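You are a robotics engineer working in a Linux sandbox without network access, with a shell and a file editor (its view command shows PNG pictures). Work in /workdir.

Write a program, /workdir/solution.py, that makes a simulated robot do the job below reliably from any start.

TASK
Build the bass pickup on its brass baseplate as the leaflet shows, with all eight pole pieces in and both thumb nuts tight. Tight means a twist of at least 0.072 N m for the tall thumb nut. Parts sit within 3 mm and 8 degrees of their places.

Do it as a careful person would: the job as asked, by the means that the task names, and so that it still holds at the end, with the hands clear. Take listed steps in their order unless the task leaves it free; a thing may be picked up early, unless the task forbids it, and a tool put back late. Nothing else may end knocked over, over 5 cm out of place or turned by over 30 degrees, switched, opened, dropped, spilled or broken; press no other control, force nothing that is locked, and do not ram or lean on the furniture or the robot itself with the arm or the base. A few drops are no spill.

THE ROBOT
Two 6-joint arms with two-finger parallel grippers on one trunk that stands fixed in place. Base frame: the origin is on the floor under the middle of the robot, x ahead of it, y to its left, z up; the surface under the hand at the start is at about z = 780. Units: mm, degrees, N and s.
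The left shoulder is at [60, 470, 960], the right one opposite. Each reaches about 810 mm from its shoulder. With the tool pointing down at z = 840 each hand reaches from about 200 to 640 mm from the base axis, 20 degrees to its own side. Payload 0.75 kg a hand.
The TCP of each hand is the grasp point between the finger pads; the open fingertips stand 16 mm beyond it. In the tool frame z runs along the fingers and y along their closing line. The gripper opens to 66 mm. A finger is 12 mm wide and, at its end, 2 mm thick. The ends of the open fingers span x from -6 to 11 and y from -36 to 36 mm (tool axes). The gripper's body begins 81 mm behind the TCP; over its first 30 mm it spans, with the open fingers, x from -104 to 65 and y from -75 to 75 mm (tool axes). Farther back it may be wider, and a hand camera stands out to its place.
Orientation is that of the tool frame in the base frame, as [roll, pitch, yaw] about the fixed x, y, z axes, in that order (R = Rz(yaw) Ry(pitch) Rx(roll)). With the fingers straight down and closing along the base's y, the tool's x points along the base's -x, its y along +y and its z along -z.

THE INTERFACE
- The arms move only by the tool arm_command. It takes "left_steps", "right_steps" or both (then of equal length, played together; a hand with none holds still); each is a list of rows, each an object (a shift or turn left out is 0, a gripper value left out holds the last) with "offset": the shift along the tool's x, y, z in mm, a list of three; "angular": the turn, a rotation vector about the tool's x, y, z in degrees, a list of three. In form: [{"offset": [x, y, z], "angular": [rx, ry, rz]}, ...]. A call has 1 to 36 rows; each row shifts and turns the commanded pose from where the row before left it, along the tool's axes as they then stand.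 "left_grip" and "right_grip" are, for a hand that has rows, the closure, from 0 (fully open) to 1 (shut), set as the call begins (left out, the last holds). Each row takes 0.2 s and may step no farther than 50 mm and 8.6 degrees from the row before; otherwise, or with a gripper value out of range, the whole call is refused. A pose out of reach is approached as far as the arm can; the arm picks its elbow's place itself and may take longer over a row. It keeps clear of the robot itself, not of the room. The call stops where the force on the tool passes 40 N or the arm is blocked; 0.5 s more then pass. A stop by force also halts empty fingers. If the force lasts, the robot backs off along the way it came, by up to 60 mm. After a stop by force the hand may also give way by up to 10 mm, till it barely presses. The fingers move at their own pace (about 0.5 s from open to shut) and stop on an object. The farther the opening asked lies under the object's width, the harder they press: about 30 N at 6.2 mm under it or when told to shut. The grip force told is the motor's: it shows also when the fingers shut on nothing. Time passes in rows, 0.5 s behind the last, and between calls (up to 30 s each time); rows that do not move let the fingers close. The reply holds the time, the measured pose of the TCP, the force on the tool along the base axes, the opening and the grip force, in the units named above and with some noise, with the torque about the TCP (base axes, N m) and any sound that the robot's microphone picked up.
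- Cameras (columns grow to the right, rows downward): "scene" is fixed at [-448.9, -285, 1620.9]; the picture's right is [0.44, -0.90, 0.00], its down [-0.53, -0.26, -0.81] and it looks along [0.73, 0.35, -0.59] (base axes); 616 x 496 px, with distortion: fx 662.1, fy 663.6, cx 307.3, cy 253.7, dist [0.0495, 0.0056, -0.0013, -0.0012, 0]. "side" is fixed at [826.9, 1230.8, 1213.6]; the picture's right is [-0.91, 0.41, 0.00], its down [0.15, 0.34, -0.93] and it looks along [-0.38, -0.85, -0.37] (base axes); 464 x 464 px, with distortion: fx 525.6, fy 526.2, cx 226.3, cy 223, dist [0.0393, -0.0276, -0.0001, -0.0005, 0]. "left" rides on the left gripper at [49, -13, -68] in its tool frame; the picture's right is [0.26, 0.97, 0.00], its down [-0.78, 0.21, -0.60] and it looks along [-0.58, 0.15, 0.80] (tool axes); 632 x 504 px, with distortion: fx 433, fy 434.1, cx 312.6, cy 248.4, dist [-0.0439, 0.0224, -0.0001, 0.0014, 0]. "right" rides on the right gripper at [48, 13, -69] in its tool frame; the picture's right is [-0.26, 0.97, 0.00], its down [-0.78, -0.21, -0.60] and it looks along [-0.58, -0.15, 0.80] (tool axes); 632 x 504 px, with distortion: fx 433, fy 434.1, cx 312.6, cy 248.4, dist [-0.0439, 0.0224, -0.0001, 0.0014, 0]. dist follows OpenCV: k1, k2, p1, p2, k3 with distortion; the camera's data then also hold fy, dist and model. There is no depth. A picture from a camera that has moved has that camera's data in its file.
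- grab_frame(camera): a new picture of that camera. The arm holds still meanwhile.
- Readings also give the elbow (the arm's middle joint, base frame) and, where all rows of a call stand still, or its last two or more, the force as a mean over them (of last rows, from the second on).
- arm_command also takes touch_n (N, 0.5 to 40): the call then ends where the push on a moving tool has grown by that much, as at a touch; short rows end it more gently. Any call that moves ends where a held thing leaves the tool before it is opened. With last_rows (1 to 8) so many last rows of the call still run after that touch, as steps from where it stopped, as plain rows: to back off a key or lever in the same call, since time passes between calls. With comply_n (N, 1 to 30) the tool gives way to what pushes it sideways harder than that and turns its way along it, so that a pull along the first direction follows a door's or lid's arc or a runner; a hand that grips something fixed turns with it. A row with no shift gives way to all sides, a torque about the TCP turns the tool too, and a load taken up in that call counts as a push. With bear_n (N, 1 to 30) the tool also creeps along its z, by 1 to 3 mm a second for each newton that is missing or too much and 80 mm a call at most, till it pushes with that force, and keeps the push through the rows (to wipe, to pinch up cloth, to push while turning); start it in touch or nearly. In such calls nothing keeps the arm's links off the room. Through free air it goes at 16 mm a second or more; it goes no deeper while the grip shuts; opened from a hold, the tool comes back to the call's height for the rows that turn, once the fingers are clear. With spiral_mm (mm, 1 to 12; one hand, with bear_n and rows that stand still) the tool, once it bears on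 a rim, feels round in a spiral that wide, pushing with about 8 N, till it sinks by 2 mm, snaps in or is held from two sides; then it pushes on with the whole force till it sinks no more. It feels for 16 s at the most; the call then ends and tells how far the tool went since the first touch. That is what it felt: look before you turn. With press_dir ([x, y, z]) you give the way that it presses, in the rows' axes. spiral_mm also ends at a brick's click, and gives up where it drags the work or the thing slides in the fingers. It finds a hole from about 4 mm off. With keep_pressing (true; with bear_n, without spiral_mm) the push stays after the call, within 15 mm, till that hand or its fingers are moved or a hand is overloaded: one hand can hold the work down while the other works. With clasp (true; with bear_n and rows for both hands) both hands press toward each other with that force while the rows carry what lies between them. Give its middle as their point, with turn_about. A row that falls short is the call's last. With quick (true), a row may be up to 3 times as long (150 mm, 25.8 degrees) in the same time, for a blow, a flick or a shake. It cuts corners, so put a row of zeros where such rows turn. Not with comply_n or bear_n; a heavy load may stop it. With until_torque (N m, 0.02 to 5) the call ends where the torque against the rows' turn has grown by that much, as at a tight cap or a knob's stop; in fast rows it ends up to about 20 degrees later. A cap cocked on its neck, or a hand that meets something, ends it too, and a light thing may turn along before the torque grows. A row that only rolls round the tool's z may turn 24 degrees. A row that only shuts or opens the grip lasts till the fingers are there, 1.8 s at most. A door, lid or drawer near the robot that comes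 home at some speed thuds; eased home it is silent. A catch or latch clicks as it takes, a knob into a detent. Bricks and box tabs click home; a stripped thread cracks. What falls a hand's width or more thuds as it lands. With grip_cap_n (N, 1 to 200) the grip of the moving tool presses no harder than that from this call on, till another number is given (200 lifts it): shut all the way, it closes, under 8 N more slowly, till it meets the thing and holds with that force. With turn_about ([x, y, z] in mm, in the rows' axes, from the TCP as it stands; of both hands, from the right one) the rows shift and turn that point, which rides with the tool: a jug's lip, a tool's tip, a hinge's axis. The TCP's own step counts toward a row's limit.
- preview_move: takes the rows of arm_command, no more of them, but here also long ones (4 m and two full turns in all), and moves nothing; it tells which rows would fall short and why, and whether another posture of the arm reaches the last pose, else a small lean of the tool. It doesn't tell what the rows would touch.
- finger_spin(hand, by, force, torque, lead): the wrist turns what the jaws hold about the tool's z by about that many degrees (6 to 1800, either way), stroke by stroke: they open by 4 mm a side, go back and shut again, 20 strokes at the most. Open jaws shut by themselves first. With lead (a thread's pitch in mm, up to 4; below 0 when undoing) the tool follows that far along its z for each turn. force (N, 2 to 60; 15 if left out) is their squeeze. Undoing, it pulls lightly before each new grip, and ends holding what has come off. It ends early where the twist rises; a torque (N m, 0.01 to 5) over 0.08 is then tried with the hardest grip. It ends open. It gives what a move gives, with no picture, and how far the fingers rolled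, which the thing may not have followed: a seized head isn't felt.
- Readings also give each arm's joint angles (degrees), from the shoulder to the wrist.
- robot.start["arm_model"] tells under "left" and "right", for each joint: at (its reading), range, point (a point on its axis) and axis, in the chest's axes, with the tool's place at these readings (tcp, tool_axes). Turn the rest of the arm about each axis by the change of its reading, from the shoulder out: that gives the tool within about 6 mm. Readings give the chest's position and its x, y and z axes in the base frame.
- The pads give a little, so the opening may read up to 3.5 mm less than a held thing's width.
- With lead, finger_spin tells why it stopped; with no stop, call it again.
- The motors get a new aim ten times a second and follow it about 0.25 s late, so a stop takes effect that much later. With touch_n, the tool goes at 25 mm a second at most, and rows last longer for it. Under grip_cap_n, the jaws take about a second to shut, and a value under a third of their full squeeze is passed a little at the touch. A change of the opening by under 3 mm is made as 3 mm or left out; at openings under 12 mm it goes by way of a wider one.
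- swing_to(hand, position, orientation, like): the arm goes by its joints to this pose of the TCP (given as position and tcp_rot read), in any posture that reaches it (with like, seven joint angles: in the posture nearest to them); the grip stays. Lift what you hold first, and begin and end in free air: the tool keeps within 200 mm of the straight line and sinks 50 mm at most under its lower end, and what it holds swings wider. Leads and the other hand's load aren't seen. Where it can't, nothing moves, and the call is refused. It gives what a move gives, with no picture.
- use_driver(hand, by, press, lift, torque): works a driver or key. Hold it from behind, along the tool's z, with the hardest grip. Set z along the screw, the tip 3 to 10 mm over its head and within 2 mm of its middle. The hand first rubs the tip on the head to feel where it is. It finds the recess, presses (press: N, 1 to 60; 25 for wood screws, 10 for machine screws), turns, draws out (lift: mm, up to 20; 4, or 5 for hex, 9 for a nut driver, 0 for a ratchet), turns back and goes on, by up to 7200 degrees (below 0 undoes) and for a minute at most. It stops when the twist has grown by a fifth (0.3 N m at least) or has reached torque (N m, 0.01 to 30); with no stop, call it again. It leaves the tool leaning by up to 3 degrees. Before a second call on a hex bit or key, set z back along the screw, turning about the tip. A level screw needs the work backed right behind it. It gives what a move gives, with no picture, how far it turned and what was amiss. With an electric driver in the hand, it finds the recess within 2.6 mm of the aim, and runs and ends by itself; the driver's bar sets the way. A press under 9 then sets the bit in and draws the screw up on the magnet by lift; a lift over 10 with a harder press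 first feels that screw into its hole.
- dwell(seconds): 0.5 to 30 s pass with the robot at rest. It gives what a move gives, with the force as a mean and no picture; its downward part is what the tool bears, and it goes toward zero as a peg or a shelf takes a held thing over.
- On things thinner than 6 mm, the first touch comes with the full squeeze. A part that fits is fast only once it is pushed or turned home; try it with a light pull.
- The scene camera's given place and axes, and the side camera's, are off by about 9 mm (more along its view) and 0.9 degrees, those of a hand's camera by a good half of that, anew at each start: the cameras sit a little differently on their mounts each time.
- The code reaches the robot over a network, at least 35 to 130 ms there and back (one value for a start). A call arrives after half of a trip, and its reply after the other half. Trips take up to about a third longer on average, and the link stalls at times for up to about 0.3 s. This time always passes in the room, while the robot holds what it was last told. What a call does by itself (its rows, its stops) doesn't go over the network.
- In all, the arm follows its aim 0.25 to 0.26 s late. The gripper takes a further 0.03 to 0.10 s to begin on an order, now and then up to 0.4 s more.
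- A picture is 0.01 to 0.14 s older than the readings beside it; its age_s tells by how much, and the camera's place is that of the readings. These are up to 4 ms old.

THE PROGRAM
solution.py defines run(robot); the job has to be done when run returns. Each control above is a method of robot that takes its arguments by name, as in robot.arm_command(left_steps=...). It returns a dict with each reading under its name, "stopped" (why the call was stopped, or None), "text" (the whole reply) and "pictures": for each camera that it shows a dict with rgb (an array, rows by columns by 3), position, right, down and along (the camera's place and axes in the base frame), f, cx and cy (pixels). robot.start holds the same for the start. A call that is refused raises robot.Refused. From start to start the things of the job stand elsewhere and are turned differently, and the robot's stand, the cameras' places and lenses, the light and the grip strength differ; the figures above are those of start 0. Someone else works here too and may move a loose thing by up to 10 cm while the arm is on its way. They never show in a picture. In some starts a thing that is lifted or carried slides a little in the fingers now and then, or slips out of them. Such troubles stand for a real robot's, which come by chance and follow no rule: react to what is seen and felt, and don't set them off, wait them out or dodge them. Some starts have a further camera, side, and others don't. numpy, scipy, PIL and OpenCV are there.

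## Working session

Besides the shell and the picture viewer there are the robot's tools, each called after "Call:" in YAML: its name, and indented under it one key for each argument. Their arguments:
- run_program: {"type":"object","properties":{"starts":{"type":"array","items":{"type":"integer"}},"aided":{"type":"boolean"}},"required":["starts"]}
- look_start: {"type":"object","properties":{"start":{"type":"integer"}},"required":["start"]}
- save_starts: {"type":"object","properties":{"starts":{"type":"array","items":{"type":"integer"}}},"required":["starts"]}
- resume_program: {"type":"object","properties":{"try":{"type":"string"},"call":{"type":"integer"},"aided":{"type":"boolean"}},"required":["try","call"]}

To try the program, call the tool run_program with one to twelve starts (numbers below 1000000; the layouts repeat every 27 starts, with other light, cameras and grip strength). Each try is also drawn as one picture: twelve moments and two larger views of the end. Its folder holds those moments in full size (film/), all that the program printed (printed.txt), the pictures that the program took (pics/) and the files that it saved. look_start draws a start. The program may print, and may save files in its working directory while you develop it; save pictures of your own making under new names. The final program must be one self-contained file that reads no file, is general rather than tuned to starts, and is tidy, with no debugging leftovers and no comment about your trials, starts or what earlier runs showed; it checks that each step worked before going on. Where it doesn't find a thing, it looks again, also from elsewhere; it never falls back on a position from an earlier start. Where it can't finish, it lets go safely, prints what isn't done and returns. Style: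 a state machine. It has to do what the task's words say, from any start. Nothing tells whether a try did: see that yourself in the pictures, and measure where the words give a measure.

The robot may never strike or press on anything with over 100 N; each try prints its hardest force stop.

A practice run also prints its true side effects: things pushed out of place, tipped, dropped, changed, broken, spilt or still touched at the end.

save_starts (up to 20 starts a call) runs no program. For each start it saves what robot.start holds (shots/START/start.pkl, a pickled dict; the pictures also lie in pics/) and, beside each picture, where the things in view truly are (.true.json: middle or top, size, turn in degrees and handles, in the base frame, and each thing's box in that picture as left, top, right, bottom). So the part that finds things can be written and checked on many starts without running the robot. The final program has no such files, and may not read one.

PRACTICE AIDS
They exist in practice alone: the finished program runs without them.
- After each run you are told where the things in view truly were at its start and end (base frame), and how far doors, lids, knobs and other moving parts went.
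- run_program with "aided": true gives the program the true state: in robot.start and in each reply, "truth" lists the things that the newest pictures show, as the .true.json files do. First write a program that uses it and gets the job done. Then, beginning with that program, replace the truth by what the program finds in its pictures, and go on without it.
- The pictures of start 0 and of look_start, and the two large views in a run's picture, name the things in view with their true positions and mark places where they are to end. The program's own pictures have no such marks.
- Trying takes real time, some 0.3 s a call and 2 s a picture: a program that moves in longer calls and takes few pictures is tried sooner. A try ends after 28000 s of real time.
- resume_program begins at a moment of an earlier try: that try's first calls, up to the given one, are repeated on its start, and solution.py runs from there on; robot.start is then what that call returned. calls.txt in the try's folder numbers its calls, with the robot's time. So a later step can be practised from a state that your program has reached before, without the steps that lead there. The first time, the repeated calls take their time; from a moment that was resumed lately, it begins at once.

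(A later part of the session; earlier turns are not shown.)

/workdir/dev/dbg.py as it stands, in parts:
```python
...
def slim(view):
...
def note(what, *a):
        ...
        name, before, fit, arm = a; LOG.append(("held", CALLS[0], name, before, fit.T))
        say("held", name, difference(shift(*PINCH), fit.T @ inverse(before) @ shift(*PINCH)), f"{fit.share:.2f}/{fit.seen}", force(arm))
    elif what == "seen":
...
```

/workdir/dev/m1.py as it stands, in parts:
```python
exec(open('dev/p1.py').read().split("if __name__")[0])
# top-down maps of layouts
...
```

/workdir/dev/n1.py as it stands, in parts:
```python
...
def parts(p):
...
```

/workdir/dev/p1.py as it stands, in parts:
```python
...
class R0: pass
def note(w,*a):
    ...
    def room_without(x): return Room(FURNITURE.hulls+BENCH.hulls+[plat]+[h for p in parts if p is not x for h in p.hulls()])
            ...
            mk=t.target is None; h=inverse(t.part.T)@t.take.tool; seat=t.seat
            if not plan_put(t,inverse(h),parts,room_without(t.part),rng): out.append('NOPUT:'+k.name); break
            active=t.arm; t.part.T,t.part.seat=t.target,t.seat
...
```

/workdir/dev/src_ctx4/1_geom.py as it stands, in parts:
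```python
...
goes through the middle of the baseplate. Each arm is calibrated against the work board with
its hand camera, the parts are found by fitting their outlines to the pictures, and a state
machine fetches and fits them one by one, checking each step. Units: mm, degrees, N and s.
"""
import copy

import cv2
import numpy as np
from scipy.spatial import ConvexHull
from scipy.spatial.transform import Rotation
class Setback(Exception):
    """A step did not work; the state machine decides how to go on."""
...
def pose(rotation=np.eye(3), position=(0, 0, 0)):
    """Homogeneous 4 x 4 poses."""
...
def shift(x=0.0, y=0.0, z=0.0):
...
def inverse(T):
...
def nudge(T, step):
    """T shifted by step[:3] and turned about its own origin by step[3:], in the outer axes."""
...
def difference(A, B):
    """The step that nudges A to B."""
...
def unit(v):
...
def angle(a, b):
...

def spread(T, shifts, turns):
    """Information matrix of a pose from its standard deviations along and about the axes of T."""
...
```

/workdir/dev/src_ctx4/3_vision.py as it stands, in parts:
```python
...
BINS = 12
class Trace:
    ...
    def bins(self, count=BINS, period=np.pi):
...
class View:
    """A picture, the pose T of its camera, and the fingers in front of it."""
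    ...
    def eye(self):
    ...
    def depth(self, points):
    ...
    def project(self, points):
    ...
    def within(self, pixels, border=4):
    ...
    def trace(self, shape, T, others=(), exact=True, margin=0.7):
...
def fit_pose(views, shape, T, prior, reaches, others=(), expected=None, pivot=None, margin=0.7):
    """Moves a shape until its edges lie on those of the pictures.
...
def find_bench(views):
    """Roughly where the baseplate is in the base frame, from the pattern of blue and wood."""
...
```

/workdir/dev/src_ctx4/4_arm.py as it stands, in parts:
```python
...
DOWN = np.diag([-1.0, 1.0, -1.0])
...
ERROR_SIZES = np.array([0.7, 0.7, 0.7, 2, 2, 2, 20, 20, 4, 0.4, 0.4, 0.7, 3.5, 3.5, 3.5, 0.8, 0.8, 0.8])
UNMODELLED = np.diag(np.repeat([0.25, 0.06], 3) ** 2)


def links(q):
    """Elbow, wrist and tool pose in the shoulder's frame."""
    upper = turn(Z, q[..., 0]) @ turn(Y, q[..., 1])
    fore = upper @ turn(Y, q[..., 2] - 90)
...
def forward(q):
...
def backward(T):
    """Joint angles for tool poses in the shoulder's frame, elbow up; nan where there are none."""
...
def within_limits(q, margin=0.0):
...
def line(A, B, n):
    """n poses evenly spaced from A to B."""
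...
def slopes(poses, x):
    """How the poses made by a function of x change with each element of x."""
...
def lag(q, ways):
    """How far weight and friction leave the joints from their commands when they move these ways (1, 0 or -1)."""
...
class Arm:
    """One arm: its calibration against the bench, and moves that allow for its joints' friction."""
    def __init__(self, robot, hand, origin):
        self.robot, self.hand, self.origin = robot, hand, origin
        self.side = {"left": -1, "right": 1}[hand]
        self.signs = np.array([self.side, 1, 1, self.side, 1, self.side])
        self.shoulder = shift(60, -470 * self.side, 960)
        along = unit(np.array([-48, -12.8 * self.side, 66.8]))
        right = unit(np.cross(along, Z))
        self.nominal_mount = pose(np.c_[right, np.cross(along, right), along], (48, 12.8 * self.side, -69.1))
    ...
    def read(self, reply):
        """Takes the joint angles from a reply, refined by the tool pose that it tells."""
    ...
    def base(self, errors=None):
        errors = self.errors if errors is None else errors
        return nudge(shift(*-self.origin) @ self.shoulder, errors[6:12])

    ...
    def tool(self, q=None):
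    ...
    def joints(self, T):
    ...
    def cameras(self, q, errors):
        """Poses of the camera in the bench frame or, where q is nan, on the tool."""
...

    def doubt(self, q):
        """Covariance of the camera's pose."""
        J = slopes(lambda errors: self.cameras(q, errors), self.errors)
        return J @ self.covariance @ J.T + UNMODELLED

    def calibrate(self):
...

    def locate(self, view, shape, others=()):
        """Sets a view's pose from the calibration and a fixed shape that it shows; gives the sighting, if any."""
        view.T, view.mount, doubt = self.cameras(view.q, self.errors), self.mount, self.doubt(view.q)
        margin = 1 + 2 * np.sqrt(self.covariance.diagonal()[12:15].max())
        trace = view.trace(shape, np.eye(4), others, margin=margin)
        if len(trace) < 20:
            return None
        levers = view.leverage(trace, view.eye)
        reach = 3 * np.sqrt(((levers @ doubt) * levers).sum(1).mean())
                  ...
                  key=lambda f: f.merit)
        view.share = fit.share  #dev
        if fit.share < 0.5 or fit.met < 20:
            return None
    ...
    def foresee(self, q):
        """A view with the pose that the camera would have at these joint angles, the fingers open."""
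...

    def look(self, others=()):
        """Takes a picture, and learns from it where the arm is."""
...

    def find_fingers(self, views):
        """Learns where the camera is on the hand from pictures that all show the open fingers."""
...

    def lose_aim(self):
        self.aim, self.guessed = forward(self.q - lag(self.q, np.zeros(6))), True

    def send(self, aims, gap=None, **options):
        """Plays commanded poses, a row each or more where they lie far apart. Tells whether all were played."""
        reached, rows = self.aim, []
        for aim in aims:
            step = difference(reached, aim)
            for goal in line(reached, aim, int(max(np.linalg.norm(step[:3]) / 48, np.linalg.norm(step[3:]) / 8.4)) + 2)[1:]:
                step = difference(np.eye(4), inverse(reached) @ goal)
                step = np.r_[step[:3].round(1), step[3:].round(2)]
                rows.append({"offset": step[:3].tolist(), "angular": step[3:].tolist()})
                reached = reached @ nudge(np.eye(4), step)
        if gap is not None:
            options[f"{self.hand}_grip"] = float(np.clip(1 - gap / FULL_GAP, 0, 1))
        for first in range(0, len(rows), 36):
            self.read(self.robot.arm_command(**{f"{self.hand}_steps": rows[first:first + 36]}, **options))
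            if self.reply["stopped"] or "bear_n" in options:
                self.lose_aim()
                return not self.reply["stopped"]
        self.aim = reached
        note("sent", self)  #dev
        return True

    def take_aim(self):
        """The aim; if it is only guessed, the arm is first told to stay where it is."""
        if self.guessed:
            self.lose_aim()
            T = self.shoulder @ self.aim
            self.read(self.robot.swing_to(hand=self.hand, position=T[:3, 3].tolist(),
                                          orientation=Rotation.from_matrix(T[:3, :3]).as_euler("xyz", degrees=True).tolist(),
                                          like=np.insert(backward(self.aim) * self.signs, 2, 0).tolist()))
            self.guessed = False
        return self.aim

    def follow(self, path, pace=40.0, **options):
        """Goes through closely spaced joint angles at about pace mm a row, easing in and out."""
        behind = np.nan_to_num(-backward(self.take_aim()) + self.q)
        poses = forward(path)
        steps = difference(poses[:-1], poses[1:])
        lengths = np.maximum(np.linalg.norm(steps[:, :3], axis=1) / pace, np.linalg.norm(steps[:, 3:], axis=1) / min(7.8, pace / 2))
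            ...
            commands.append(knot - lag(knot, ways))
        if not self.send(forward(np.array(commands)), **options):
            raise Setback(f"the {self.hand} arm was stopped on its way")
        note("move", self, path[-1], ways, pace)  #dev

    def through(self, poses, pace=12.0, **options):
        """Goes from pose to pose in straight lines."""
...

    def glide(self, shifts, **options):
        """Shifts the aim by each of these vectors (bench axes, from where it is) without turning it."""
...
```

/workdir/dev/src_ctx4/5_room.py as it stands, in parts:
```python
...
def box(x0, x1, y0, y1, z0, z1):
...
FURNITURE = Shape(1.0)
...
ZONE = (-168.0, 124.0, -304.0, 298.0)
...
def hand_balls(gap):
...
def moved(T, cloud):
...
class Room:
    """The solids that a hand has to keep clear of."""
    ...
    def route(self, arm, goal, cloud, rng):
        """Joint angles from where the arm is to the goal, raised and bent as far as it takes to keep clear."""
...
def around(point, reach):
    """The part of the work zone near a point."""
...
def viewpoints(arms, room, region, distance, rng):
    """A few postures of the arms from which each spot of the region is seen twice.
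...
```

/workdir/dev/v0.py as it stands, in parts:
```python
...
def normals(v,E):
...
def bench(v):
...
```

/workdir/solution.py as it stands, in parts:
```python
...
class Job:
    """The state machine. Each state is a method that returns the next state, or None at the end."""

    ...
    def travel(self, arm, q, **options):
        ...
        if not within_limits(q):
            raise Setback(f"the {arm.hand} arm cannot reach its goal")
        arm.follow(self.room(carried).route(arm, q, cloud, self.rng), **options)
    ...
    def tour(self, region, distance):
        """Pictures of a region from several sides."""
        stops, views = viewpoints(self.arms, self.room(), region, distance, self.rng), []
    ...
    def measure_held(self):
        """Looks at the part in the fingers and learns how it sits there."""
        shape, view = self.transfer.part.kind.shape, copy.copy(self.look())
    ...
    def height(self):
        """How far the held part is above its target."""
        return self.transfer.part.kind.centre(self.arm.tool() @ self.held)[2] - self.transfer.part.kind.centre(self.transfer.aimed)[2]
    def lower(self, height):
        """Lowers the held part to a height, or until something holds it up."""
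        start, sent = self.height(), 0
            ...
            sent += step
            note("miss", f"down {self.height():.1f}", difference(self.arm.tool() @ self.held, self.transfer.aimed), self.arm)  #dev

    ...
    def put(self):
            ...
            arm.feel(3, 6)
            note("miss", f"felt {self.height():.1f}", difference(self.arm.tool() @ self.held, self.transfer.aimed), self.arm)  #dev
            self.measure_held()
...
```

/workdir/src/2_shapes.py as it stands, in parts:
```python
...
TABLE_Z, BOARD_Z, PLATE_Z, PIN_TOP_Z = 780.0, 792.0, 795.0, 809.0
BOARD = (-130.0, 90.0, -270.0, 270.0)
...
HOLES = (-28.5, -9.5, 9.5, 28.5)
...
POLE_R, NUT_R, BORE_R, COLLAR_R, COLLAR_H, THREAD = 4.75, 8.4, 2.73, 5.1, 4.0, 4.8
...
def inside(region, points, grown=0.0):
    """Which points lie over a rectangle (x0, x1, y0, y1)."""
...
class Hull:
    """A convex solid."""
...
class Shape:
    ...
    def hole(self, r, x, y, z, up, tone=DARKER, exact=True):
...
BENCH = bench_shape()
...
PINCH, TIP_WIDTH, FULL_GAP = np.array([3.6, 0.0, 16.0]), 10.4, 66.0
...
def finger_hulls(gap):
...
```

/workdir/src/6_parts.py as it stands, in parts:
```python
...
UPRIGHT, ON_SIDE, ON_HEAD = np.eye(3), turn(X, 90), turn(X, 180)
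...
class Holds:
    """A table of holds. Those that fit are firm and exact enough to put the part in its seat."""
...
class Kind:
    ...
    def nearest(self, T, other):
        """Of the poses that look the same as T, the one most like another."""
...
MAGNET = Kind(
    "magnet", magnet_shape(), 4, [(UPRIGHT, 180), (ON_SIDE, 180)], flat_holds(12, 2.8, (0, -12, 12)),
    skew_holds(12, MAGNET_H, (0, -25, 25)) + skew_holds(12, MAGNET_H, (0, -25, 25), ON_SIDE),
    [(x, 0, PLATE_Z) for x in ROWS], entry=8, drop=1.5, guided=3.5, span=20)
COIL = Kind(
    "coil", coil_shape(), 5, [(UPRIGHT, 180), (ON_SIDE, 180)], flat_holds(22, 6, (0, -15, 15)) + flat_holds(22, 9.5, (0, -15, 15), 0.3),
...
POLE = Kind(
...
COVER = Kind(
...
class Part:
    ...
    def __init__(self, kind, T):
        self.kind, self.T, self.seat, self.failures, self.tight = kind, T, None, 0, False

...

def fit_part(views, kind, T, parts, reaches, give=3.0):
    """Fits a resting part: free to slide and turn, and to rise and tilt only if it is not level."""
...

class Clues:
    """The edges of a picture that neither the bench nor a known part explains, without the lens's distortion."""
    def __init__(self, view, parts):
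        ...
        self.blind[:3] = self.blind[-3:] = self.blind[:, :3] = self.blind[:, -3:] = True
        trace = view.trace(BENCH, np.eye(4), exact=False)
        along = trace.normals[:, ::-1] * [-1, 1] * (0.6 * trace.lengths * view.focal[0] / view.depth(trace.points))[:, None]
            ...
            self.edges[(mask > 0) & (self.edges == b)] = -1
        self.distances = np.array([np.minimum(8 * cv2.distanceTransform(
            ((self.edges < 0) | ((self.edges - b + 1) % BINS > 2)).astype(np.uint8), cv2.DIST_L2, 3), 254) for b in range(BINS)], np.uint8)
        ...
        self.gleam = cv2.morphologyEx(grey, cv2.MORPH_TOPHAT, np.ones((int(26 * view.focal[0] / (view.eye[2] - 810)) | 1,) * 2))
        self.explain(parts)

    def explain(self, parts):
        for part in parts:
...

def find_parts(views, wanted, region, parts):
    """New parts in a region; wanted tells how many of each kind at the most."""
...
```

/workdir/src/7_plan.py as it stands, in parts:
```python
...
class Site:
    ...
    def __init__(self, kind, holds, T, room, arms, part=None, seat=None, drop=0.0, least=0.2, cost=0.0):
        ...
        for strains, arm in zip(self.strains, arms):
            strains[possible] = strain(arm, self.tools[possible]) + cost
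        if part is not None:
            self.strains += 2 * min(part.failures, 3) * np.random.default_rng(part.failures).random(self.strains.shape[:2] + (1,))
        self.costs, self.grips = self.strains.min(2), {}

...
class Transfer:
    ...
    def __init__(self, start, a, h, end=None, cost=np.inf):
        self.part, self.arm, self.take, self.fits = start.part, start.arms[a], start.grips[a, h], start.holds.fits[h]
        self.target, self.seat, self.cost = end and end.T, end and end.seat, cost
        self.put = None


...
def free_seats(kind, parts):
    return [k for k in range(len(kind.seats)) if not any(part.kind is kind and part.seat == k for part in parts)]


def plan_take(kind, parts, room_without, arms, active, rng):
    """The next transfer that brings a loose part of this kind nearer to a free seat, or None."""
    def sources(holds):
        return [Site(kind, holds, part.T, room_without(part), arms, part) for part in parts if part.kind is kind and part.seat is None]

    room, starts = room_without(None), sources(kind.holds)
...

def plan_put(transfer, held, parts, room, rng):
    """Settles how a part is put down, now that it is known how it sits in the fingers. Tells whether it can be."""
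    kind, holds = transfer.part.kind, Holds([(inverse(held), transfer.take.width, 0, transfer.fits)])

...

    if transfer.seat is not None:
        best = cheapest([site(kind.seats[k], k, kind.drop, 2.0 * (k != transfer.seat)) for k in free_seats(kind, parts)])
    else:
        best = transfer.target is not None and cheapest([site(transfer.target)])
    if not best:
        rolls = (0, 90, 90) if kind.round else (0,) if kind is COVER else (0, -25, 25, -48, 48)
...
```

```bash
cd /workdir; python - <<'E'
s=open('src/1_geom.py').read()
s=s.replace("import copy\n","import copy\nimport itertools\n").replace("from scipy.spatial import ConvexHull","from scipy.optimize import nnls\nfrom scipy.spatial import ConvexHull")
s=s.replace('''def spread(''','''def planar(T):
    """The share of a small motion that lies in the plane of the bench."""
    return nudge(np.eye(4), difference(np.eye(4), T @ shift(z=800)) * [1, 1, 0, 0, 0, 1])


def spread(''')
open('src/1_geom.py','w').write(s)

s=open('src/4_arm.py').read()
s=s.replace('''UNMODELLED = np.diag(np.repeat([0.25, 0.06], 3) ** 2)
''','''UNMODELLED = np.diag(np.repeat([0.25, 0.06], 3) ** 2)

# The least that waist, shoulder and elbow must turn (degrees per mm of a run-up) for friction to hold steady.
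LEAST_RATES = np.array([0.028, 0.03, 0.07])
STILL = np.zeros(6)
''')
s=s.replace('''        self.robot, self.hand, self.origin = robot, hand, origin
''','''        self.robot, self.hand = robot, hand
''')
s=s.replace('''        self.shoulder = shift(60, -470 * self.side, 960)
''','''        self.shoulder = shift(60, -470 * self.side, 960)
        self.anchor, self.engaged = shift(*-origin) @ self.shoulder, np.eye(3)
''')
s=s.replace("return nudge(shift(*-self.origin) @ self.shoulder, errors[6:12])","return nudge(self.anchor, errors[6:12])")
s=s.replace('''    def doubt(self, q):
        """Covariance of the camera's pose."""
        J = slopes(lambda errors: self.cameras(q, errors), self.errors)
        return J @ self.covariance @ J.T + UNMODELLED
''','''    def doubt(self, q, slack):
        """Covariance of the camera's pose, if the board may have slid by about slack."""
        J = slopes(lambda errors: self.cameras(q, errors), self.errors)
        slid = slack * slopes(lambda x: nudge(np.eye(4), x * [1, 1, 0, 0, 0, 0.15]) @ self.cameras(q, self.errors), np.zeros(6))
        return J @ self.covariance @ J.T + slid @ slid.T + UNMODELLED
''')
s=s.replace('''    def locate(self, view, shape, others=()):''','''    def locate(self, view, shape, others=(), slack=0.0):''')
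s=s.replace("self.mount, self.doubt(view.q)\n","self.mount, self.doubt(view.q, slack)\n")
s=s.replace('''        if len(trace) < 20:
            return None
''','''        view.share = 0
        if len(trace) < 20:
            return None
''')
s=s.replace("        view.share = fit.share  #dev\n","        view.share = fit.met / (fit.seen + 5)\n")
a=s.index("    def look(self, others=()):"); b=s.index("    def find_fingers")
s=s[:a]+'''    def picture(self):
        view = View(self.robot.grab_frame(camera=self.hand)["pictures"][self.hand])
        view.q, view.arm, view.fingers = self.q, self, finger_hulls(self.gap)
        return view

    def learn(self, view, sighting):
        """Improves the calibration by a sighting, and trims it to agree with this latest view."""
        if sighting:
            self.sightings.append(sighting)
            self.calibrate()
        view.mount, self.trim = self.mount, view.T @ inverse(self.cameras(self.q, self.errors))
        note("view", view, sighting is not None)  #dev

    def slide(self, motion):
        """Allows for a motion of the room relative to the board."""
        self.anchor = motion @ self.anchor
        self.sightings = [(q, seen if np.isnan(q[0]) else motion @ seen, weight) for q, seen, weight in self.sightings]

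'''+s[b:]
a=s.index("    def lose_aim(self):"); b=s.index("    def follow(")
s=s[:a]+'''    def lose_aim(self):
        self.aim, self.guessed = forward(self.q), True

    def take_aim(self):
        """If the aim is only guessed, tells the arm to stay where it is. This is done in free air."""
        if self.guessed:
            self.aim = forward(self.q - lag(self.q, STILL))
            T = self.shoulder @ self.aim
            self.read(self.robot.swing_to(hand=self.hand, position=T[:3, 3].tolist(),
                                          orientation=Rotation.from_matrix(T[:3, :3]).as_euler("xyz", degrees=True).tolist(),
                                          like=np.insert(backward(self.aim) * self.signs, 2, 0).tolist()))
            self.guessed = False

    def steps_to(self, aims):
        """The rows that lead through commanded poses, one for each or more where they lie far apart."""
        reached, steps = self.aim, []
        for aim in aims:
            step = difference(reached, aim)
            for goal in line(reached, aim, int(max(np.linalg.norm(step[:3]) / 48, np.linalg.norm(step[3:]) / 8.4)) + 2)[1:]:
                step = difference(np.eye(4), inverse(reached) @ goal)
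                steps.append(np.r_[step[:3].round(1), step[3:].round(2)])
                reached = reached @ nudge(np.eye(4), steps[-1])
        return steps

    def play(self, steps, gap=None, **options):
        """Plays rows. Tells whether they all ran."""
        if gap is not None:
            options[f"{self.hand}_grip"] = float(np.clip(1 - gap / FULL_GAP, 0, 1))
        for some in (steps[first:first + 36] for first in range(0, len(steps), 36)):
            rows = [{"offset": step[:3].tolist(), "angular": step[3:].tolist()} for step in some]
            self.read(self.robot.arm_command(**{f"{self.hand}_steps": rows}, **options))
            if self.reply["stopped"] or "bear_n" in options:
                self.lose_aim()
                return not self.reply["stopped"]
            for step in some:
                self.aim = self.aim @ nudge(np.eye(4), step)
        note("sent", self)  #dev
        return True

    def send(self, aims, **options):
        if not self.play(self.steps_to(aims), **options):
            raise Setback(f"the {self.hand} arm was stopped: {self.reply['stopped']}")

'''+s[b:]
s=s.replace("behind = np.nan_to_num(-backward(self.take_aim()) + self.q)","behind = np.nan_to_num(self.q - backward(self.aim))")
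s=s.replace('''        if not self.send(forward(np.array(commands)), **options):
            raise Setback(f"the {self.hand} arm was stopped on its way")
''','''        self.send(forward(np.array(commands)), **options)
''')
a=s.index("    def glide(")
s=s[:a]+'''    def glide(self, shifts):
        """Shifts the aim by each of these vectors (bench axes, from where it is) without turning it."""
        self.send(pose(self.aim[:3, :3], self.aim[:3, 3] + np.array(shifts) @ self.base()[:3, :3]))

    def misses(self, T, points):
        """From where points of the tool are to where they are at pose T."""
        return carry(T, points) - carry(self.tool(), points)

    def engage(self, T, way, side):
        """Chooses which way the big joints are to turn on a run-up along way, and gives its slanted direction."""
        q = self.joints(T)
        levers = self.base()[:3, :3] @ (links(q + 0.01 * np.eye(6)[:3])[1] - links(q)[1]).T * 100
        signs = np.array(list(itertools.product((-1, 1), repeat=3)))
        leads = (signs * np.maximum(signs * np.linalg.solve(levers, way), LEAST_RATES)) @ levers.T
        leads /= np.maximum(leads @ way, 0.1)[:, None]
        best = (np.linalg.norm(leads - way, axis=1) + 0.3 * (leads - way) @ unit(side)).argmin()
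        self.engaged = levers * signs[best]
        return leads[best]

    def advance(self, T, way, points=PINCH[None]):
        """A short step along way to pose T, in which no big joint has to turn back."""
        weights = np.eye(3) - 0.6 * np.outer(way, way)
        self.glide([self.engaged @ nnls(weights @ self.engaged, weights @ self.misses(T, points).mean(0))[0]])

    def home(self, T, way, tolerance, side, points=PINCH[None], tries=4):
        """Brings points of the tool to where they are at pose T, coming along way and, if free to, a little from side.

        The joints follow small corrections only while they keep turning the same way, so these are
        made during a run-up. That is repeated if it ends too far off.
        """
        if not within_limits(self.joints(T), -2):
            raise Setback(f"the {self.hand} arm cannot reach its goal")
        self.take_aim()
        lead, handle, bias = self.engage(T, way, side), shift(*points.mean(0)), np.zeros(6)
        for attempt in range(tries):
            stages = [shift(*-back * lead) @ T for back in (21, 14, 7.5, 4.5, 2, 0)]
            self.through([nudge(stage @ handle, bias) @ inverse(handle) for stage in stages[:3]], 9)
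            bias += 0.7 * difference(self.tool() @ handle, stages[2] @ handle)
            for stage in stages[3:]:
                self.advance(stage, way, points)
            off = np.linalg.norm(np.cross(self.misses(T, points), way), axis=1).max()
            note("home", self, T, way, points, lead, off)  #dev
            if off < tolerance * (1 + attempt / 4):
                break

    def rise(self, height, way=Z):
        self.through([shift(*height * way) @ self.tool()])

    def feel(self, width):
        """Presses down and feels round for a hole."""
        self.play([STILL, STILL], bear_n=6, spiral_mm=width, press_dir=(-self.tool()[2, :3]).round(3).tolist())

    def grip(self, gap):
        self.send([self.aim], gap=gap)

    def roll(self, degrees, pace, gap, aims=(), **options):
        """Sets the jaws, moves to the aims and rolls the tool about its axis at pace degrees a row."""
        n = int(np.ceil(abs(degrees) / pace))
        return self.play([STILL, *self.steps_to(aims), *[np.eye(6)[5] * round(degrees / n, 2)] * n], gap, **options)
'''
open('src/4_arm.py','w').write(s)

s=open('src/6_parts.py').read()
s=s.replace("entry=8, drop=1.5, guided=3.5","entry=14, drop=1.5, guided=1.4")
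s=s.replace("self.kind, self.T, self.seat, self.failures, self.tight = kind, T, None, 0, False","self.kind, self.T, self.seat, self.tight = kind, T, None, False")
a=s.index("def fit_part("); b=s.index("class Clues")
s=s[:a]+'''def fit_part(views, kind, T, parts, reaches, shifts=None, turns=None):
    """Fits a part. Unless told otherwise it is free to slide and turn, and to rise and tilt only if it is not level."""
    centre = kind.centre(T)
    if shifts is None:
        shifts, turns = ([3, 3, 0.1], [0.05, 0.05, 2]) if level(T) else ([3, 3, 0.3], [0.7, 0.7, 2])
    views = [view for view in views if view.within(view.project(centre), -kind.radius * view.focal[0] / view.depth(centre))]
    near = [part for part in parts if np.linalg.norm(part.centre - centre) < part.kind.radius + kind.radius + 40]
    return fit_pose(views, kind.shape, T, spread(np.eye(4), shifts, turns), reaches, occluders(near) + [(BENCH, np.eye(4))], pivot=centre)


def fit_seated(views, part, parts):
    """The pose of a part that should be in its seat, or close above it; None if it is not to be seen there."""
    kind, fits = part.kind, []
    for height in np.linspace(0, kind.entry, 4):
        T = shift(z=height) @ part.T
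        fits.append(fit_part(views, kind, T, parts, (4, 3, 2), [0.3, 0.3, 1], [0.6, 0.6, 0.1]) if kind.round else
                    fit_part(views, kind, T, parts, (8, 5, 3, 2), [1.5, 1.5, 0.3], [0.3, 0.3, 1]))
        if not kind.round:
            fits.append(fit_part(views, kind, T, parts, (20, 14, 8, 5, 3, 2), [3, 3, 3], [6, 6, 3]))
    best = max(fits, key=lambda fit: fit.merit + 0.06 * fit.seen * (fit is fits[0]))
    note("seated", part, best, fits[0])  #dev
    return best.T if best.share > 0.5 and best.met > 15 else None


'''+s[b:]
a=s.index("        trace = view.trace(BENCH, np.eye(4), exact=False)"); b=s.index("        self.distances = ")
s=s[:a]+'''        work = [part for part in parts if part.seat is not None and not part.kind.round]
        for shape, T in [(BENCH, np.eye(4))] + [(part.kind.shape, part.T) for part in work]:
            self.erase(view.trace(shape, T, occluders([part for part in work if part.T is not T]), exact=False))
'''+s[b:]
s=s.replace('''        self.explain(parts)

''','''        self.explain([part for part in parts if part not in work])

    def erase(self, trace):
        lengths = 0.6 * trace.lengths * self.view.focal[0] / self.view.depth(trace.points)
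        along = trace.normals[:, ::-1] * [-1, 1] * lengths[:, None]
        strokes = np.round(np.stack([trace.pixels - along, trace.pixels + along], 1)).astype(np.int32)
        for b in range(BINS):
            mask = cv2.polylines(np.zeros(self.edges.shape, np.uint8), list(strokes[(trace.bins() - b + 1) % BINS < 3]), False, 1, 3)
            self.edges[(mask > 0) & (self.edges == b)] = -1

''')
a=s.index("def find_parts(")
s=s[:a]+'''def find_parts(views, wanted, region, parts, hints=()):
    """New parts in a region; wanted tells how many of each kind at the most, hints are parts as they were last known."""
    clues, found = [Clues(view, parts) for view in views], []
    for kind in (COVER, COIL, MAGNET, NUT, POLE):
        if not wanted.get(kind):
            continue
        rated, new = [], []
        known = [hint.T for hint in hints if hint.kind is kind]
        for k, T in enumerate(known + guesses(clues, kind, region, parts, wanted[kind])):
            fit = fit_part(views, kind, T, parts + found, (6, 4, 2) if len(views) == 1 or not kind.round else (3, 2, 2))
            grey, steel = sum(clue.shine(kind.shape.patches, fit.T[None])[:, 0] for clue in clues)
            if kind.round:
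                sure = fit.share > 0.4 and steel > 20 and grey > 0.45 * steel or len(views) == 1 and fit.share > 0.55 and fit.met > 25
            else:
                sure = fit.share > (0.6 if k < len(known) else 0.68) and fit.seen > 60
            note("candidate", kind.name, kind.centre(fit.T), fit.T[:3, 2], fit.seen, fit.share, grey / (steel + 1e-6), steel)  #dev
            if sure:
                rated.append((fit.merit + (grey - 0.4 * steel) * min(len(views) / 4, 1) + 2 * (k < len(known)), Part(kind, fit.T)))
                rated[-1][1].fit = fit  #dev
        for _, part in sorted(rated, key=lambda r: -r[0]):
            if len(new) < wanted[kind] and all(other.distance(part.centre) > 3 for other in parts + found + new):
                new.append(part)
        for clue in clues:
            clue.explain(new)
        found += new
    return found
'''
open('src/6_parts.py','w').write(s)

s=open('src/7_plan.py').read()
s=s.replace('''        if part is not None:
            self.strains += 2 * min(part.failures, 3) * np.random.default_rng(part.failures).random(self.strains.shape[:2] + (1,))
''','')
s=s.replace("strains[possible] = strain(arm, self.tools[possible]) + cost\n","strains[possible] = strain(arm, self.tools[possible])\n        self.strains += cost\n")
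s=s.replace('''    return [k for k in range(len(kind.seats)) if not any(part.kind is kind and part.seat == k for part in parts)]''','''    """The seats that may be filled next. The near coil goes first, so that the far one can slant in beside it."""
    free = [k for k in range(len(kind.seats)) if not any(part.kind is kind and part.seat == k for part in parts)]
    return free[:1] if kind is COIL else free''')
s=s.replace('''def plan_take(kind, parts, room_without, arms, active, rng):
    """The next transfer that brings a loose part of this kind nearer to a free seat, or None."""
    def sources(holds):
        return [Site(kind, holds, part.T, room_without(part), arms, part) for part in parts if part.kind is kind and part.seat is None]
''','''def plan_take(kind, parts, room_without, arms, active, rng, whim=0.0):
    """The next transfer that brings a loose part of this kind nearer to a free seat, or None. A whim varies the choice."""
    def sources(holds):
        return [Site(kind, holds, part.T, room_without(part), arms, part, cost=whim * rng.random((len(arms), len(holds.costs), 1)))
                for part in parts if part.kind is kind and part.seat is None]
''')
s=s.replace("def plan_put(transfer, held, parts, room, rng):","def plan_put(transfer, held, width, parts, room, rng):").replace("Holds([(inverse(held), transfer.take.width, 0, transfer.fits)])","Holds([(inverse(held), width, 0, True)])")
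s=s.replace('''        self.part, self.arm, self.take, self.fits = start.part, start.arms[a], start.grips[a, h], start.holds.fits[h]
        self.target, self.seat, self.cost = end and end.T, end and end.seat, cost
        self.put = None
''','''        self.part, self.arm, self.take, self.put = start.part, start.arms[a], start.grips[a, h], None
        self.target, self.seat, self.cost, self.makeshift = end and end.T, end and end.seat, cost, end is None
''')
s=s.replace("""    if transfer.seat is not None:
        best = cheapest([site(kind.seats[k], k, kind.drop, 2.0 * (k != transfer.seat)) for k in free_seats(kind, parts)])
    else:
        best = transfer.target is not None and cheapest([site(transfer.target)])
""","""    if transfer.seat is not None:
        best = cheapest([site(kind.seats[k], k, kind.drop, 2.0 * (k != transfer.seat)) for k in free_seats(kind, parts)])
    else:
        best = transfer.target is not None and cheapest([site(transfer.target)])
""")
open('src/7_plan.py','w').write(s)
s=open('dev/p1.py').read()
s=s.replace("plan_put(t,inverse(h),parts","plan_put(t,inverse(h),t.take.width,parts")
open('dev/p1.py','w').write(s)
E
cat > src/8_job.py <<'E'


# ---------------------------------------------------------------- the job

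STAND_OFF, EMPTY_GAP, MOST_FAILURES, MOST_ROUNDS = 16.0, 3.0, 12, 80
SNUG_TORQUE, TIGHT_TORQUE = 0.1, 0.15

# Ways in which a part may have slipped in the fingers, and those by which a makeshift hold may have righted it.
SLIPS = np.vstack([STILL, np.outer([-30, -15, 15, 30], np.eye(6)[4]), np.outer([-6, 6], np.eye(6)[0]), np.outer([4, 8], np.eye(6)[2])])
SWIVELS = np.vstack([np.outer([-60, -45, -30, -15, 15, 30, 45, 60], np.eye(6)[k]) for k in (3, 5)])


class Job:
    """The state machine. Each state is a method that returns the next state, or None at the end."""

    def __init__(self, robot):
        self.robot, self.rng = robot, np.random.default_rng(1)
        origin, _ = find_bench([View(robot.start["pictures"][name]) for name in ("scene", "left", "right")])
        self.origin = origin  #dev
        self.arms = [Arm(robot, hand, origin) for hand in ("left", "right")]
        self.furniture = FURNITURE.hulls + [box(-700, 195 - origin[0], -900, 900, 700, 840)]
        self.arm, self.parts, self.transfer, self.held, self.aimed = None, [], None, None, None
        self.surveyed, self.lost_at, self.failures, self.rounds = False, None, 0, 0

    def run(self):
        state = self.survey
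        while state:
            try:
                note("state", self, state)  #dev
                state = state()
            except (Setback, self.robot.Refused) as trouble:
                print(f"setback in {state.__name__}: {trouble}")
                self.failures += 1
                state = self.recover if self.failures <= MOST_FAILURES else self.leave if self.failures < MOST_FAILURES + 4 else None
        self.report()

    def report(self):
        undone = [f"{n} x {kind.name} not fitted" for kind in ORDER
                  if (n := len(kind.seats) - sum(part.kind is kind and part.seat is not None for part in self.parts))]
        undone += ["a thumb nut not tight" for _ in self.slack_nuts()]
        print("Not done: " + ", ".join(undone) if undone else "The pickup is built and both thumb nuts are tight.")

    # What is known.

    def room(self, without=None):
        return Room(self.furniture + BENCH.hulls + [hull for part in self.others(without) for hull in part.hulls()])

    def others(self, part):
        return [other for other in self.parts if other is not part]

    def missing(self):
        return {kind: len(kind.seats) - sum(part.kind is kind for part in self.parts) for kind in ORDER}

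    def slack_nuts(self):
        return [part for part in self.parts if part.kind is NUT and part.seat is not None and not part.tight]

    def lose(self, part, place):
        """Strikes a part off; it has to be looked for."""
        print(f"a {part.kind.name} is not where it should be")
        self.parts, self.lost_at, self.failures = self.others(part), place, self.failures + 1
        return self.search

    # Getting about and looking.

    def travel(self, arm, q, **options):
        if self.arm not in (arm, None):
            self.park(self.arm)
        self.arm, cloud, carried = arm, hand_balls(max(arm.gap, options.get("gap", 0))), None
        if self.held is not None:
            carried = self.transfer.part
            cloud = np.vstack([cloud, moved(self.held, carried.kind.balls)])
        if not within_limits(q, -2):
            raise Setback(f"the {arm.hand} arm cannot reach its goal")
        arm.take_aim()
        arm.follow(self.room(carried).route(arm, q, cloud, self.rng), **options)

    def park(self, arm):
        self.travel(arm, np.r_[backward(pose(DOWN, (210, 0, 150)))[:5], np.clip(arm.q[5], -160, 160)])
        self.arm = None

    def look(self):
        """Takes a picture, and learns from it where the arm is and whether the board has slid."""
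        arm, view = self.arm, self.arm.picture()
        if self.held is not None:
            self.transfer.part.T = arm.tool() @ self.held
        others = occluders(self.parts)
        sighting = arm.locate(view, BENCH, others, 0.5 * self.surveyed)
        if self.surveyed and view.share < 0.75:
            wide = copy.copy(view)
            if arm.locate(wide, BENCH, others, 7) and wide.share > max(view.share + 0.15, 0.75):
                self.slide(planar(wide.T @ inverse(arm.cameras(view.q, arm.errors))))
                sighting = arm.locate(view, BENCH, others, 0.5)
        arm.learn(view, sighting)
        return view

    def slide(self, motion):
        note("slide", difference(np.eye(4), motion))  #dev
        self.furniture = [Hull(carry(motion, hull.corners)) for hull in self.furniture]
        for arm in self.arms:
            arm.slide(motion)
        for part in self.parts:
            if not inside(BOARD, part.centre):
                part.T = motion @ part.T

    def tour(self, region, distance):
        """Pictures of a region from several sides."""
        stops, views = viewpoints(self.arms, self.room(), region, distance, self.rng), []
        for arm in sorted(self.arms, key=lambda a: a is not self.arm):
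            left = [q for who, q in stops if who is arm]
            while left:
                if arm.sightings:
                    k = np.argmin([np.abs(q - arm.q).max() for q in left])
                else:
                    k = np.argmax([len(arm.foresee(q).trace(BENCH, np.eye(4))) for q in left])
                self.travel(arm, left.pop(k), gap=FULL_GAP)
                views.append(self.look())
        return views

    def take_stock(self, views, region):
        """Finds the loose parts in a region anew."""
        known = [part for part in self.parts if part.seat is None and inside(region, part.centre)]
        self.parts = [part for part in self.parts if part not in known]
        self.parts += find_parts(views, self.missing(), region, self.parts, known)
        note("stock", self)  #dev

    def find_again(self, part):
        """The pose of a loose part in a close view, or None if it is no longer about there."""
        found = find_parts([self.look()], {part.kind: 1}, around(part.centre, 15), self.others(part), [part])
        note("seen", part, found)  #dev
        return part.kind.nearest(found[0].T, part.T) if found else None

    def is_seated(self, part, views):
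        """Whether pictures show a part in its seat. If they show it at all, its pose is taken from them."""
        kind, T = part.kind, fit_seated(views, part, self.others(part))
        if T is None:
            return None
        part.T, seat = T, shift(z=-THREAD * part.tight) @ kind.seats[part.seat]
        off = difference(kind.nearest(seat, T) @ shift(*kind.middle), T @ shift(*kind.middle))
        return np.linalg.norm(off[:3]) < 2.7 and np.linalg.norm(off[3:]) < 6

    # Handling a part.

    def measure_held(self):
        """Looks at the part in the fingers and learns how it sits there."""
        part = self.transfer.part
        if self.arm.gap < EMPTY_GAP:
            raise Setback(f"the {part.kind.name} is not in the fingers")
        view = self.look()
        hand, others = view.T @ inverse(view.mount), occluders(self.others(part)) + [(BENCH, np.eye(4))]

        def fit(held, shifts, turns, reaches):
            return fit_pose([view], part.kind.shape, hand @ held, spread(hand, shifts, turns), reaches, others,
                            pivot=carry(hand, PINCH[None])[0], margin=1.2)

        best = firm = fit(self.held, [0.5, 0.3, 0.5], [0.5, 0.4, 0.5], (5, 3, 2))
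        if firm.share < 0.85:
            swivel = 8 if self.transfer.makeshift else 0.7
            starts = [nudge(shift(*PINCH), step) @ shift(*-PINCH) @ self.held for step in (SLIPS, SWIVELS)[:1 + self.transfer.makeshift]
                      for step in step]
            starts += [self.held @ pose(ON_HEAD, 2 * NUT.middle)] * (part.kind is NUT)
            fits = [fit(held, [3, 0.3 + swivel / 4, 3], [swivel, 8, swivel], (14, 9, 5, 3, 2)) for held in starts]
            best = max([firm] + [f for f in fits if f.share > 0.55], key=lambda f: f.merit + (3 + 0.1 * f.seen) * (f is firm))
        note("held", part.kind.name + " slid" * (best is not firm), self.held, best, hand, self.arm)  #dev
        self.held = inverse(hand) @ best.T
        return view

    def height(self):
        """How far the held part is above its target."""
        kind = self.transfer.part.kind
        return kind.centre(self.arm.tool() @ self.held)[2] - kind.centre(self.aimed)[2]

    def lower(self, height):
        """Lowers the held part to a height, or until something holds it up."""
        start, sent, pushed = self.height(), 0, 0
        while self.height() > height + 0.7 and pushed < 3.5:
            step = np.clip(self.height() - height, 1.5, min(7 - pushed, 7))
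            self.arm.glide(np.outer([0.6, 1], -step * Z))
            sent += step
            pushed = sent - (start - self.height())
            note("miss", f"down {self.height():.1f}", difference(self.arm.tool() @ self.held, self.aimed), self.arm)  #dev
        if pushed > 2:
            self.arm.glide([(pushed - 1) * Z])

    def aim_at_hole(self, view):
        """Shifts a pole piece's target to where the hole of its coil is seen."""
        coil = next(part for part in self.parts if part.kind is COIL and part.seat == self.transfer.seat // len(HOLES))
        fit = fit_part([view], COIL, coil.T, self.others(coil), (5, 3, 2), [0.5, 0.5, 0.1], [0.05, 0.05, 0.5])
        holes = carry(fit.T if fit.share > 0.6 else coil.T, np.outer(HOLES, X))
        offsets = (holes - self.transfer.target[:3, 3]) * [1, 1, 0]
        motion = shift(*offsets[np.linalg.norm(offsets, axis=1).argmin()])
        note("hole", motion[:2, 3], f"{fit.share:.2f}/{fit.seen}")  #dev
        self.aimed, self.transfer.target = motion @ self.aimed, motion @ self.transfer.target

    # The states.

    def survey(self):
        """Calibrates both arms and finds the parts."""
        for arm in self.arms:
            rises = arm.q - np.outer(np.arange(40), np.eye(6)[1])
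            arm.take_aim()
            arm.follow(rises[:2 + np.argmax(arm.tool(rises)[:, 2, 3] > 1100)])
        self.arm = None
        self.park(self.arms[1])
        views = self.tour(ZONE, 270)
        if min(len(arm.sightings) for arm in self.arms) < 3:
            raise Setback("the work board is not recognised")
        for arm in self.arms:
            arm.find_fingers([view for view in views if view.arm is arm])
        for view in views:
            view.arm.locate(view, BENCH, occluders([]))
        note("keep", "survey", [slim(v) for v in views])  #dev
        self.surveyed = True
        self.take_stock(views, ZONE)
        return self.choose

    def search(self):
        """Looks for missing parts: near the place where one was lost, then all over the bench."""
        regions = [(ZONE, self.rng.uniform(210, 270))]
        if self.lost_at is not None:
            regions.insert(0, (around(np.clip(self.lost_at[:2], ZONE[::2], ZONE[1::2]), 110), 220))
        self.lost_at = None
        for region, distance in regions:
            self.take_stock(self.tour(region, distance), region)
            if not any(self.missing().values()):
                break
        return self.choose

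    def choose(self):
        """Picks the next step of the leaflet."""
        self.rounds += 1
        if self.failures > MOST_FAILURES or self.rounds > MOST_ROUNDS:
            return self.leave
        if self.slack_nuts():
            return self.tighten
        kind = next((kind for kind in ORDER if free_seats(kind, self.parts)), None)
        if kind is None:
            return self.review
        if any(part.kind is kind and part.seat is None for part in self.parts):
            self.transfer = plan_take(kind, self.parts, self.room, self.arms, self.arm, self.rng, 1.5 * min(self.failures, 4))
            if self.transfer:
                return self.approach
        print(f"no {kind.name} is within reach")
        self.failures += 3
        return self.search

    def approach(self):
        """Hovers over the chosen part and has a close look at it."""
        part, arm, take = self.transfer.part, self.transfer.arm, self.transfer.take
        self.travel(arm, arm.joints(take.tool @ shift(z=-HOVER)), gap=take.opening)
        expected, T = part.T, self.find_again(part)
        if T is None:
            return self.lose(part, part.centre)
        part.T, take.tool = T, T @ inverse(expected) @ take.tool
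        off = difference(expected, T)
        return self.take if np.linalg.norm(off[:3]) < 4 and np.linalg.norm(off[3:]) < 8 else self.choose

    def take(self):
        part, arm, take = self.transfer.part, self.arm, self.transfer.take
        way = take.tool[:3, 2]
        arm.home(take.tool @ shift(z=-STAND_OFF), way, 0.5 + (take.opening - take.width) / 10, -part.centre * [1, 0.1, 0], tries=3)
        for back in (10, 5, 2, 0):
            arm.advance(take.tool @ shift(z=-back), way)
        note("miss", "take", difference(arm.tool() @ shift(*PINCH), take.tool @ shift(*PINCH)), arm)  #dev
        slip = difference(shift(*PINCH), inverse(arm.tool()) @ take.tool @ shift(*PINCH)) * [1, 0, 1, 0, 1, 0]
        self.held = nudge(shift(*PINCH), slip) @ shift(*-PINCH) @ inverse(take.tool) @ part.T
        arm.grip(0)
        arm.rise(HOVER)
        self.measure_held()
        return self.carry

    def carry(self):
        """Brings the held part over its seat, or over a free place from which it can be taken better."""
        transfer, arm = self.transfer, self.arm
        if not plan_put(transfer, self.held, arm.gap + 1, self.parts, self.room(transfer.part), self.rng):
            raise Setback(f"there is no place for the {transfer.part.kind.name}")
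        note("put", transfer)  #dev
        self.aimed = transfer.put.tool @ self.held
        self.travel(arm, arm.joints(shift(z=HOVER) @ transfer.put.tool), pace=30)
        view = self.measure_held()
        off = difference(transfer.put.tool, self.aimed @ inverse(self.held))
        if np.linalg.norm(off[:3]) > 3 or np.linalg.norm(off[3:]) > 5:
            self.failures += 0.5
            return self.carry if self.failures <= MOST_FAILURES else self.leave
        if transfer.seat is None:
            return self.set_down
        if transfer.part.kind is POLE:
            self.aim_at_hole(view)
        return self.insert

    def set_down(self):
        drop = self.transfer.put.drop
        self.arm.home(shift(z=drop + 5) @ self.aimed @ inverse(self.held), -Z, 2, X, tries=1)
        self.lower(drop)
        return self.release

    def insert(self):
        """Lowers the held part into its seat, feeling for it where it is held up."""
        kind, arm, drop = self.transfer.part.kind, self.arm, self.transfer.put.drop
        for attempt in range(3):
            keys = carry(self.held @ inverse(self.aimed) @ self.transfer.target, kind.keys)
            arm.home(shift(z=kind.entry + 2.5) @ self.aimed @ inverse(self.held), -Z, 0.6, self.aimed[:3, 3] * [1, 1, 0], keys)
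            self.lower(drop)
            enough, before = max(kind.guided, drop + 1) + 0.6 * attempt, np.inf
            while enough < self.height() < before - 2:
                before = self.height()
                arm.feel(2.5 + attempt / 2)
                self.measure_held()
                note("miss", f"felt {self.height():.1f}", difference(self.arm.tool() @ self.held, self.aimed), self.arm)  #dev
            if self.height() <= enough:
                return self.release
            arm.rise(kind.entry + 25 - self.height())
            self.measure_held()
        raise Setback(f"the {kind.name} does not go in")

    def release(self):
        transfer, arm = self.transfer, self.arm
        if arm.gap < EMPTY_GAP:
            raise Setback(f"the {transfer.part.kind.name} is not in the fingers")
        arm.grip(transfer.put.opening)
        self.held, transfer.part.T, transfer.part.seat = None, transfer.target, transfer.seat
        arm.rise(HOVER, -arm.tool()[:3, 2])
        return self.inspect

    def inspect(self):
        """Checks where the part has ended up."""
        part = self.transfer.part
        if part.seat is None:
            T = self.find_again(part)
            if T is None:
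                return self.lose(part, part.centre)
            part.T = T
            return self.choose
        seated = self.is_seated(part, [self.look()]) or self.is_seated(part, self.tour(around(part.centre, 25), 170))
        if seated is None:
            return self.lose(part, part.centre)
        if not seated:
            print(f"the {part.kind.name} does not sit right")
            part.seat = None
        self.failures = 0 if seated else self.failures + 1
        return self.choose

    def tighten(self):
        """Runs a nut down its stud in strokes of the wrist, until the twist rises."""
        nut = self.slack_nuts()[0]
        strokes = plan_strokes(nut.T, self.room(nut), self.arms, self.arm)
        if strokes is None:
            raise Setback("no arm can get at the thumb nut")
        arm, first, last = strokes
        span, middle = angle(first[:3, 0], last[:3, 0]), line(first, last, 3)[1]
        note("strokes", arm.hand, span, angle(first[:3, 2], -Z))  #dev
        self.travel(arm, arm.joints(shift(z=HOVER) @ middle), gap=NUT_OPEN)
        self.look()
        arm.home(shift(z=14) @ middle, -Z, 0.8, middle[:3, 3] * Y, tries=3)
        for height in (9, 5, 2, 0):
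            arm.advance(shift(z=height) @ middle, -Z)
        back, offset, miss = span / 2, np.zeros(6), np.zeros(6)
        for stroke in range(int(3600 / span)):
            goal = np.r_[arm.joints(middle)[:5], backward(arm.aim)[5]]
            offset += 0.3 * miss
            arm.roll(-back, 23.9, NUT_OPEN, [forward(goal - lag(goal, STILL) + offset + miss * [1, 1.5, 1, 0, 0, 0])])
            if stroke % 3 == 0:
                self.measure_nut(nut)
            miss, back = np.r_[(arm.joints(middle) - arm.q)[:5], 0], span
            note("stroke", self, arm.misses(first, AXLE[None])[0], miss)  #dev
            if np.linalg.norm(arm.misses(first, AXLE[None])) > 3.5:
                raise Setback("the hand has strayed from the thumb nut")
            if not arm.roll(span, 23.9, NUT_HELD, until_torque=SNUG_TORQUE):
                note("stroke", self, arm.misses(last, AXLE[None])[0], miss)  #dev
                self.nut, self.middle = nut, middle
                return self.snug
            note("stroke", self, arm.misses(last, AXLE[None])[0], miss)  #dev
        raise Setback("the thumb nut does not get tight")

    def measure_nut(self, nut):
        fit = fit_part([self.look()], NUT, nut.T, self.others(nut), (6, 4, 2), [0.1, 0.1, 1], [0.1, 0.1, 0.1])
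        note("nut", self, fit)  #dev
        if fit.share > 0.4:
            nut.T = shift(z=fit.T[2, 3] - nut.T[2, 3]) @ nut.T

    def review(self):
        """A last look at all that can still be seen."""
        views = self.tour(around(np.zeros(2), 70), 190)
        for part in self.parts:
            if part.kind in (POLE, COVER, NUT) and not self.is_seated(part, views):
                print(f"a {part.kind.name} is not seen in its seat")
        return self.leave

    def recover(self):
        """Gets the hand clear after a setback. A part that is still held will be put down and taken anew."""
        arm = self.arm
        if not self.surveyed:
            return self.survey
        if arm is None:
            return self.choose
        dropped = self.held is not None and arm.gap < EMPTY_GAP
        if dropped or self.held is None:
            self.held = None
            arm.grip(arm.gap + 5)
        height = carry(arm.tool(), PINCH[None])[0, 2]
        if height < 855:
            arm.rise(860 - height)
        if dropped:
            return self.lose(self.transfer.part, arm.tool()[:3, 3])
        if self.held is None:
            return self.choose
        self.transfer.seat = self.transfer.target = None
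        self.measure_held()
        return self.carry

    def leave(self):
        """Sets down what is still held and takes the hand away."""
        arm = self.arm
        if self.held is not None:
            self.aimed = arm.tool() @ self.held
            self.lower(TABLE_Z - self.aimed[2, 3])
            self.held = None
            arm.grip(arm.gap + 8)
            arm.rise(HOVER)
        if arm is not None:
            self.park(arm)
        return None


def run(robot):
    Job(robot).run()
E
grep -h "^\[.*held" runs/013_start*/log.txt | awk '{k=$4; for(i=1;i<=NF;i++) if($i ~ /^[01]\.[0-9][0-9]\//){split($i,a,"/"); print k,a[1]}}' | sort | awk '{v[$1]=v[$1]" "$2} END{for(k in v) print k,v[k]}' | cut -c1-600
```

```text
pole  0.30 0.41 0.44 0.54 0.69 0.69 0.71 0.71 0.73 0.75 0.75 0.76 0.76 0.76 0.76 0.76 0.77 0.78 0.79 0.80 0.83 0.83 0.83 0.84 0.84 0.84 0.86 0.86 0.88 0.89 0.89 0.89 0.92 0.92
magnet  0.92 0.93 0.93 0.93 0.94 0.94 0.95 0.95 0.96 0.96 0.97 0.97 0.98 0.98 0.98 0.98 1.00 1.00 1.00 1.00
thumb  0.00 0.06 0.10 0.14 0.14 0.26 0.28 0.40 0.43 0.45 0.47 0.51 0.54 0.57 0.59 0.61 0.62 0.63 0.63 0.67 0.67 0.67 0.69 0.70 0.70 0.70 0.71 0.72 0.74 0.74 0.74 0.74 0.74 0.75 0.75 0.75 0.76 0.76 0.76 0.76 0.76 0.76 0.77 0.77 0.77 0.78 0.78 0.78 0.78 0.79 0.79 0.79 0.79 0.79 0.79 0.79 0.79 0.79 0.79 0.79 0.80 0.80 0.80 0.81 0.81 0.81 0.81 0.81 0.81 0.81 0.81 0.82 0.82 0.83 0.83 0.84 0.84 0.84 0.84 0.84 0.85 0.85 0.85 0.85 0.85 0.85 0.86 0.86 0.86 0.86 0.86 0.86 0.86 0.86 0.87 0.88 0.88 0.88 0.89 0.89 0.89 0.89 0.89 0.90 0.90 0.91 0.91 0.92 0.93 0.93 0.93 0.94 1.00
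cover  0.13 0.55 0.60 0.64 0.64 0.65 0.65 0.67 0.68 0.68 0.69 0.70 0.70 0.71 0.71 0.72 0.72 0.74 0.78 0.78 0.79 0.82
coil  0.66 0.70 0.70 0.71 0.72 0.75 0.75 0.76 0.77 0.82 0.82 0.82 0.83 0.83 0.84 0.85 0.85 0.86 0.87 0.88 0.88 0.90
```

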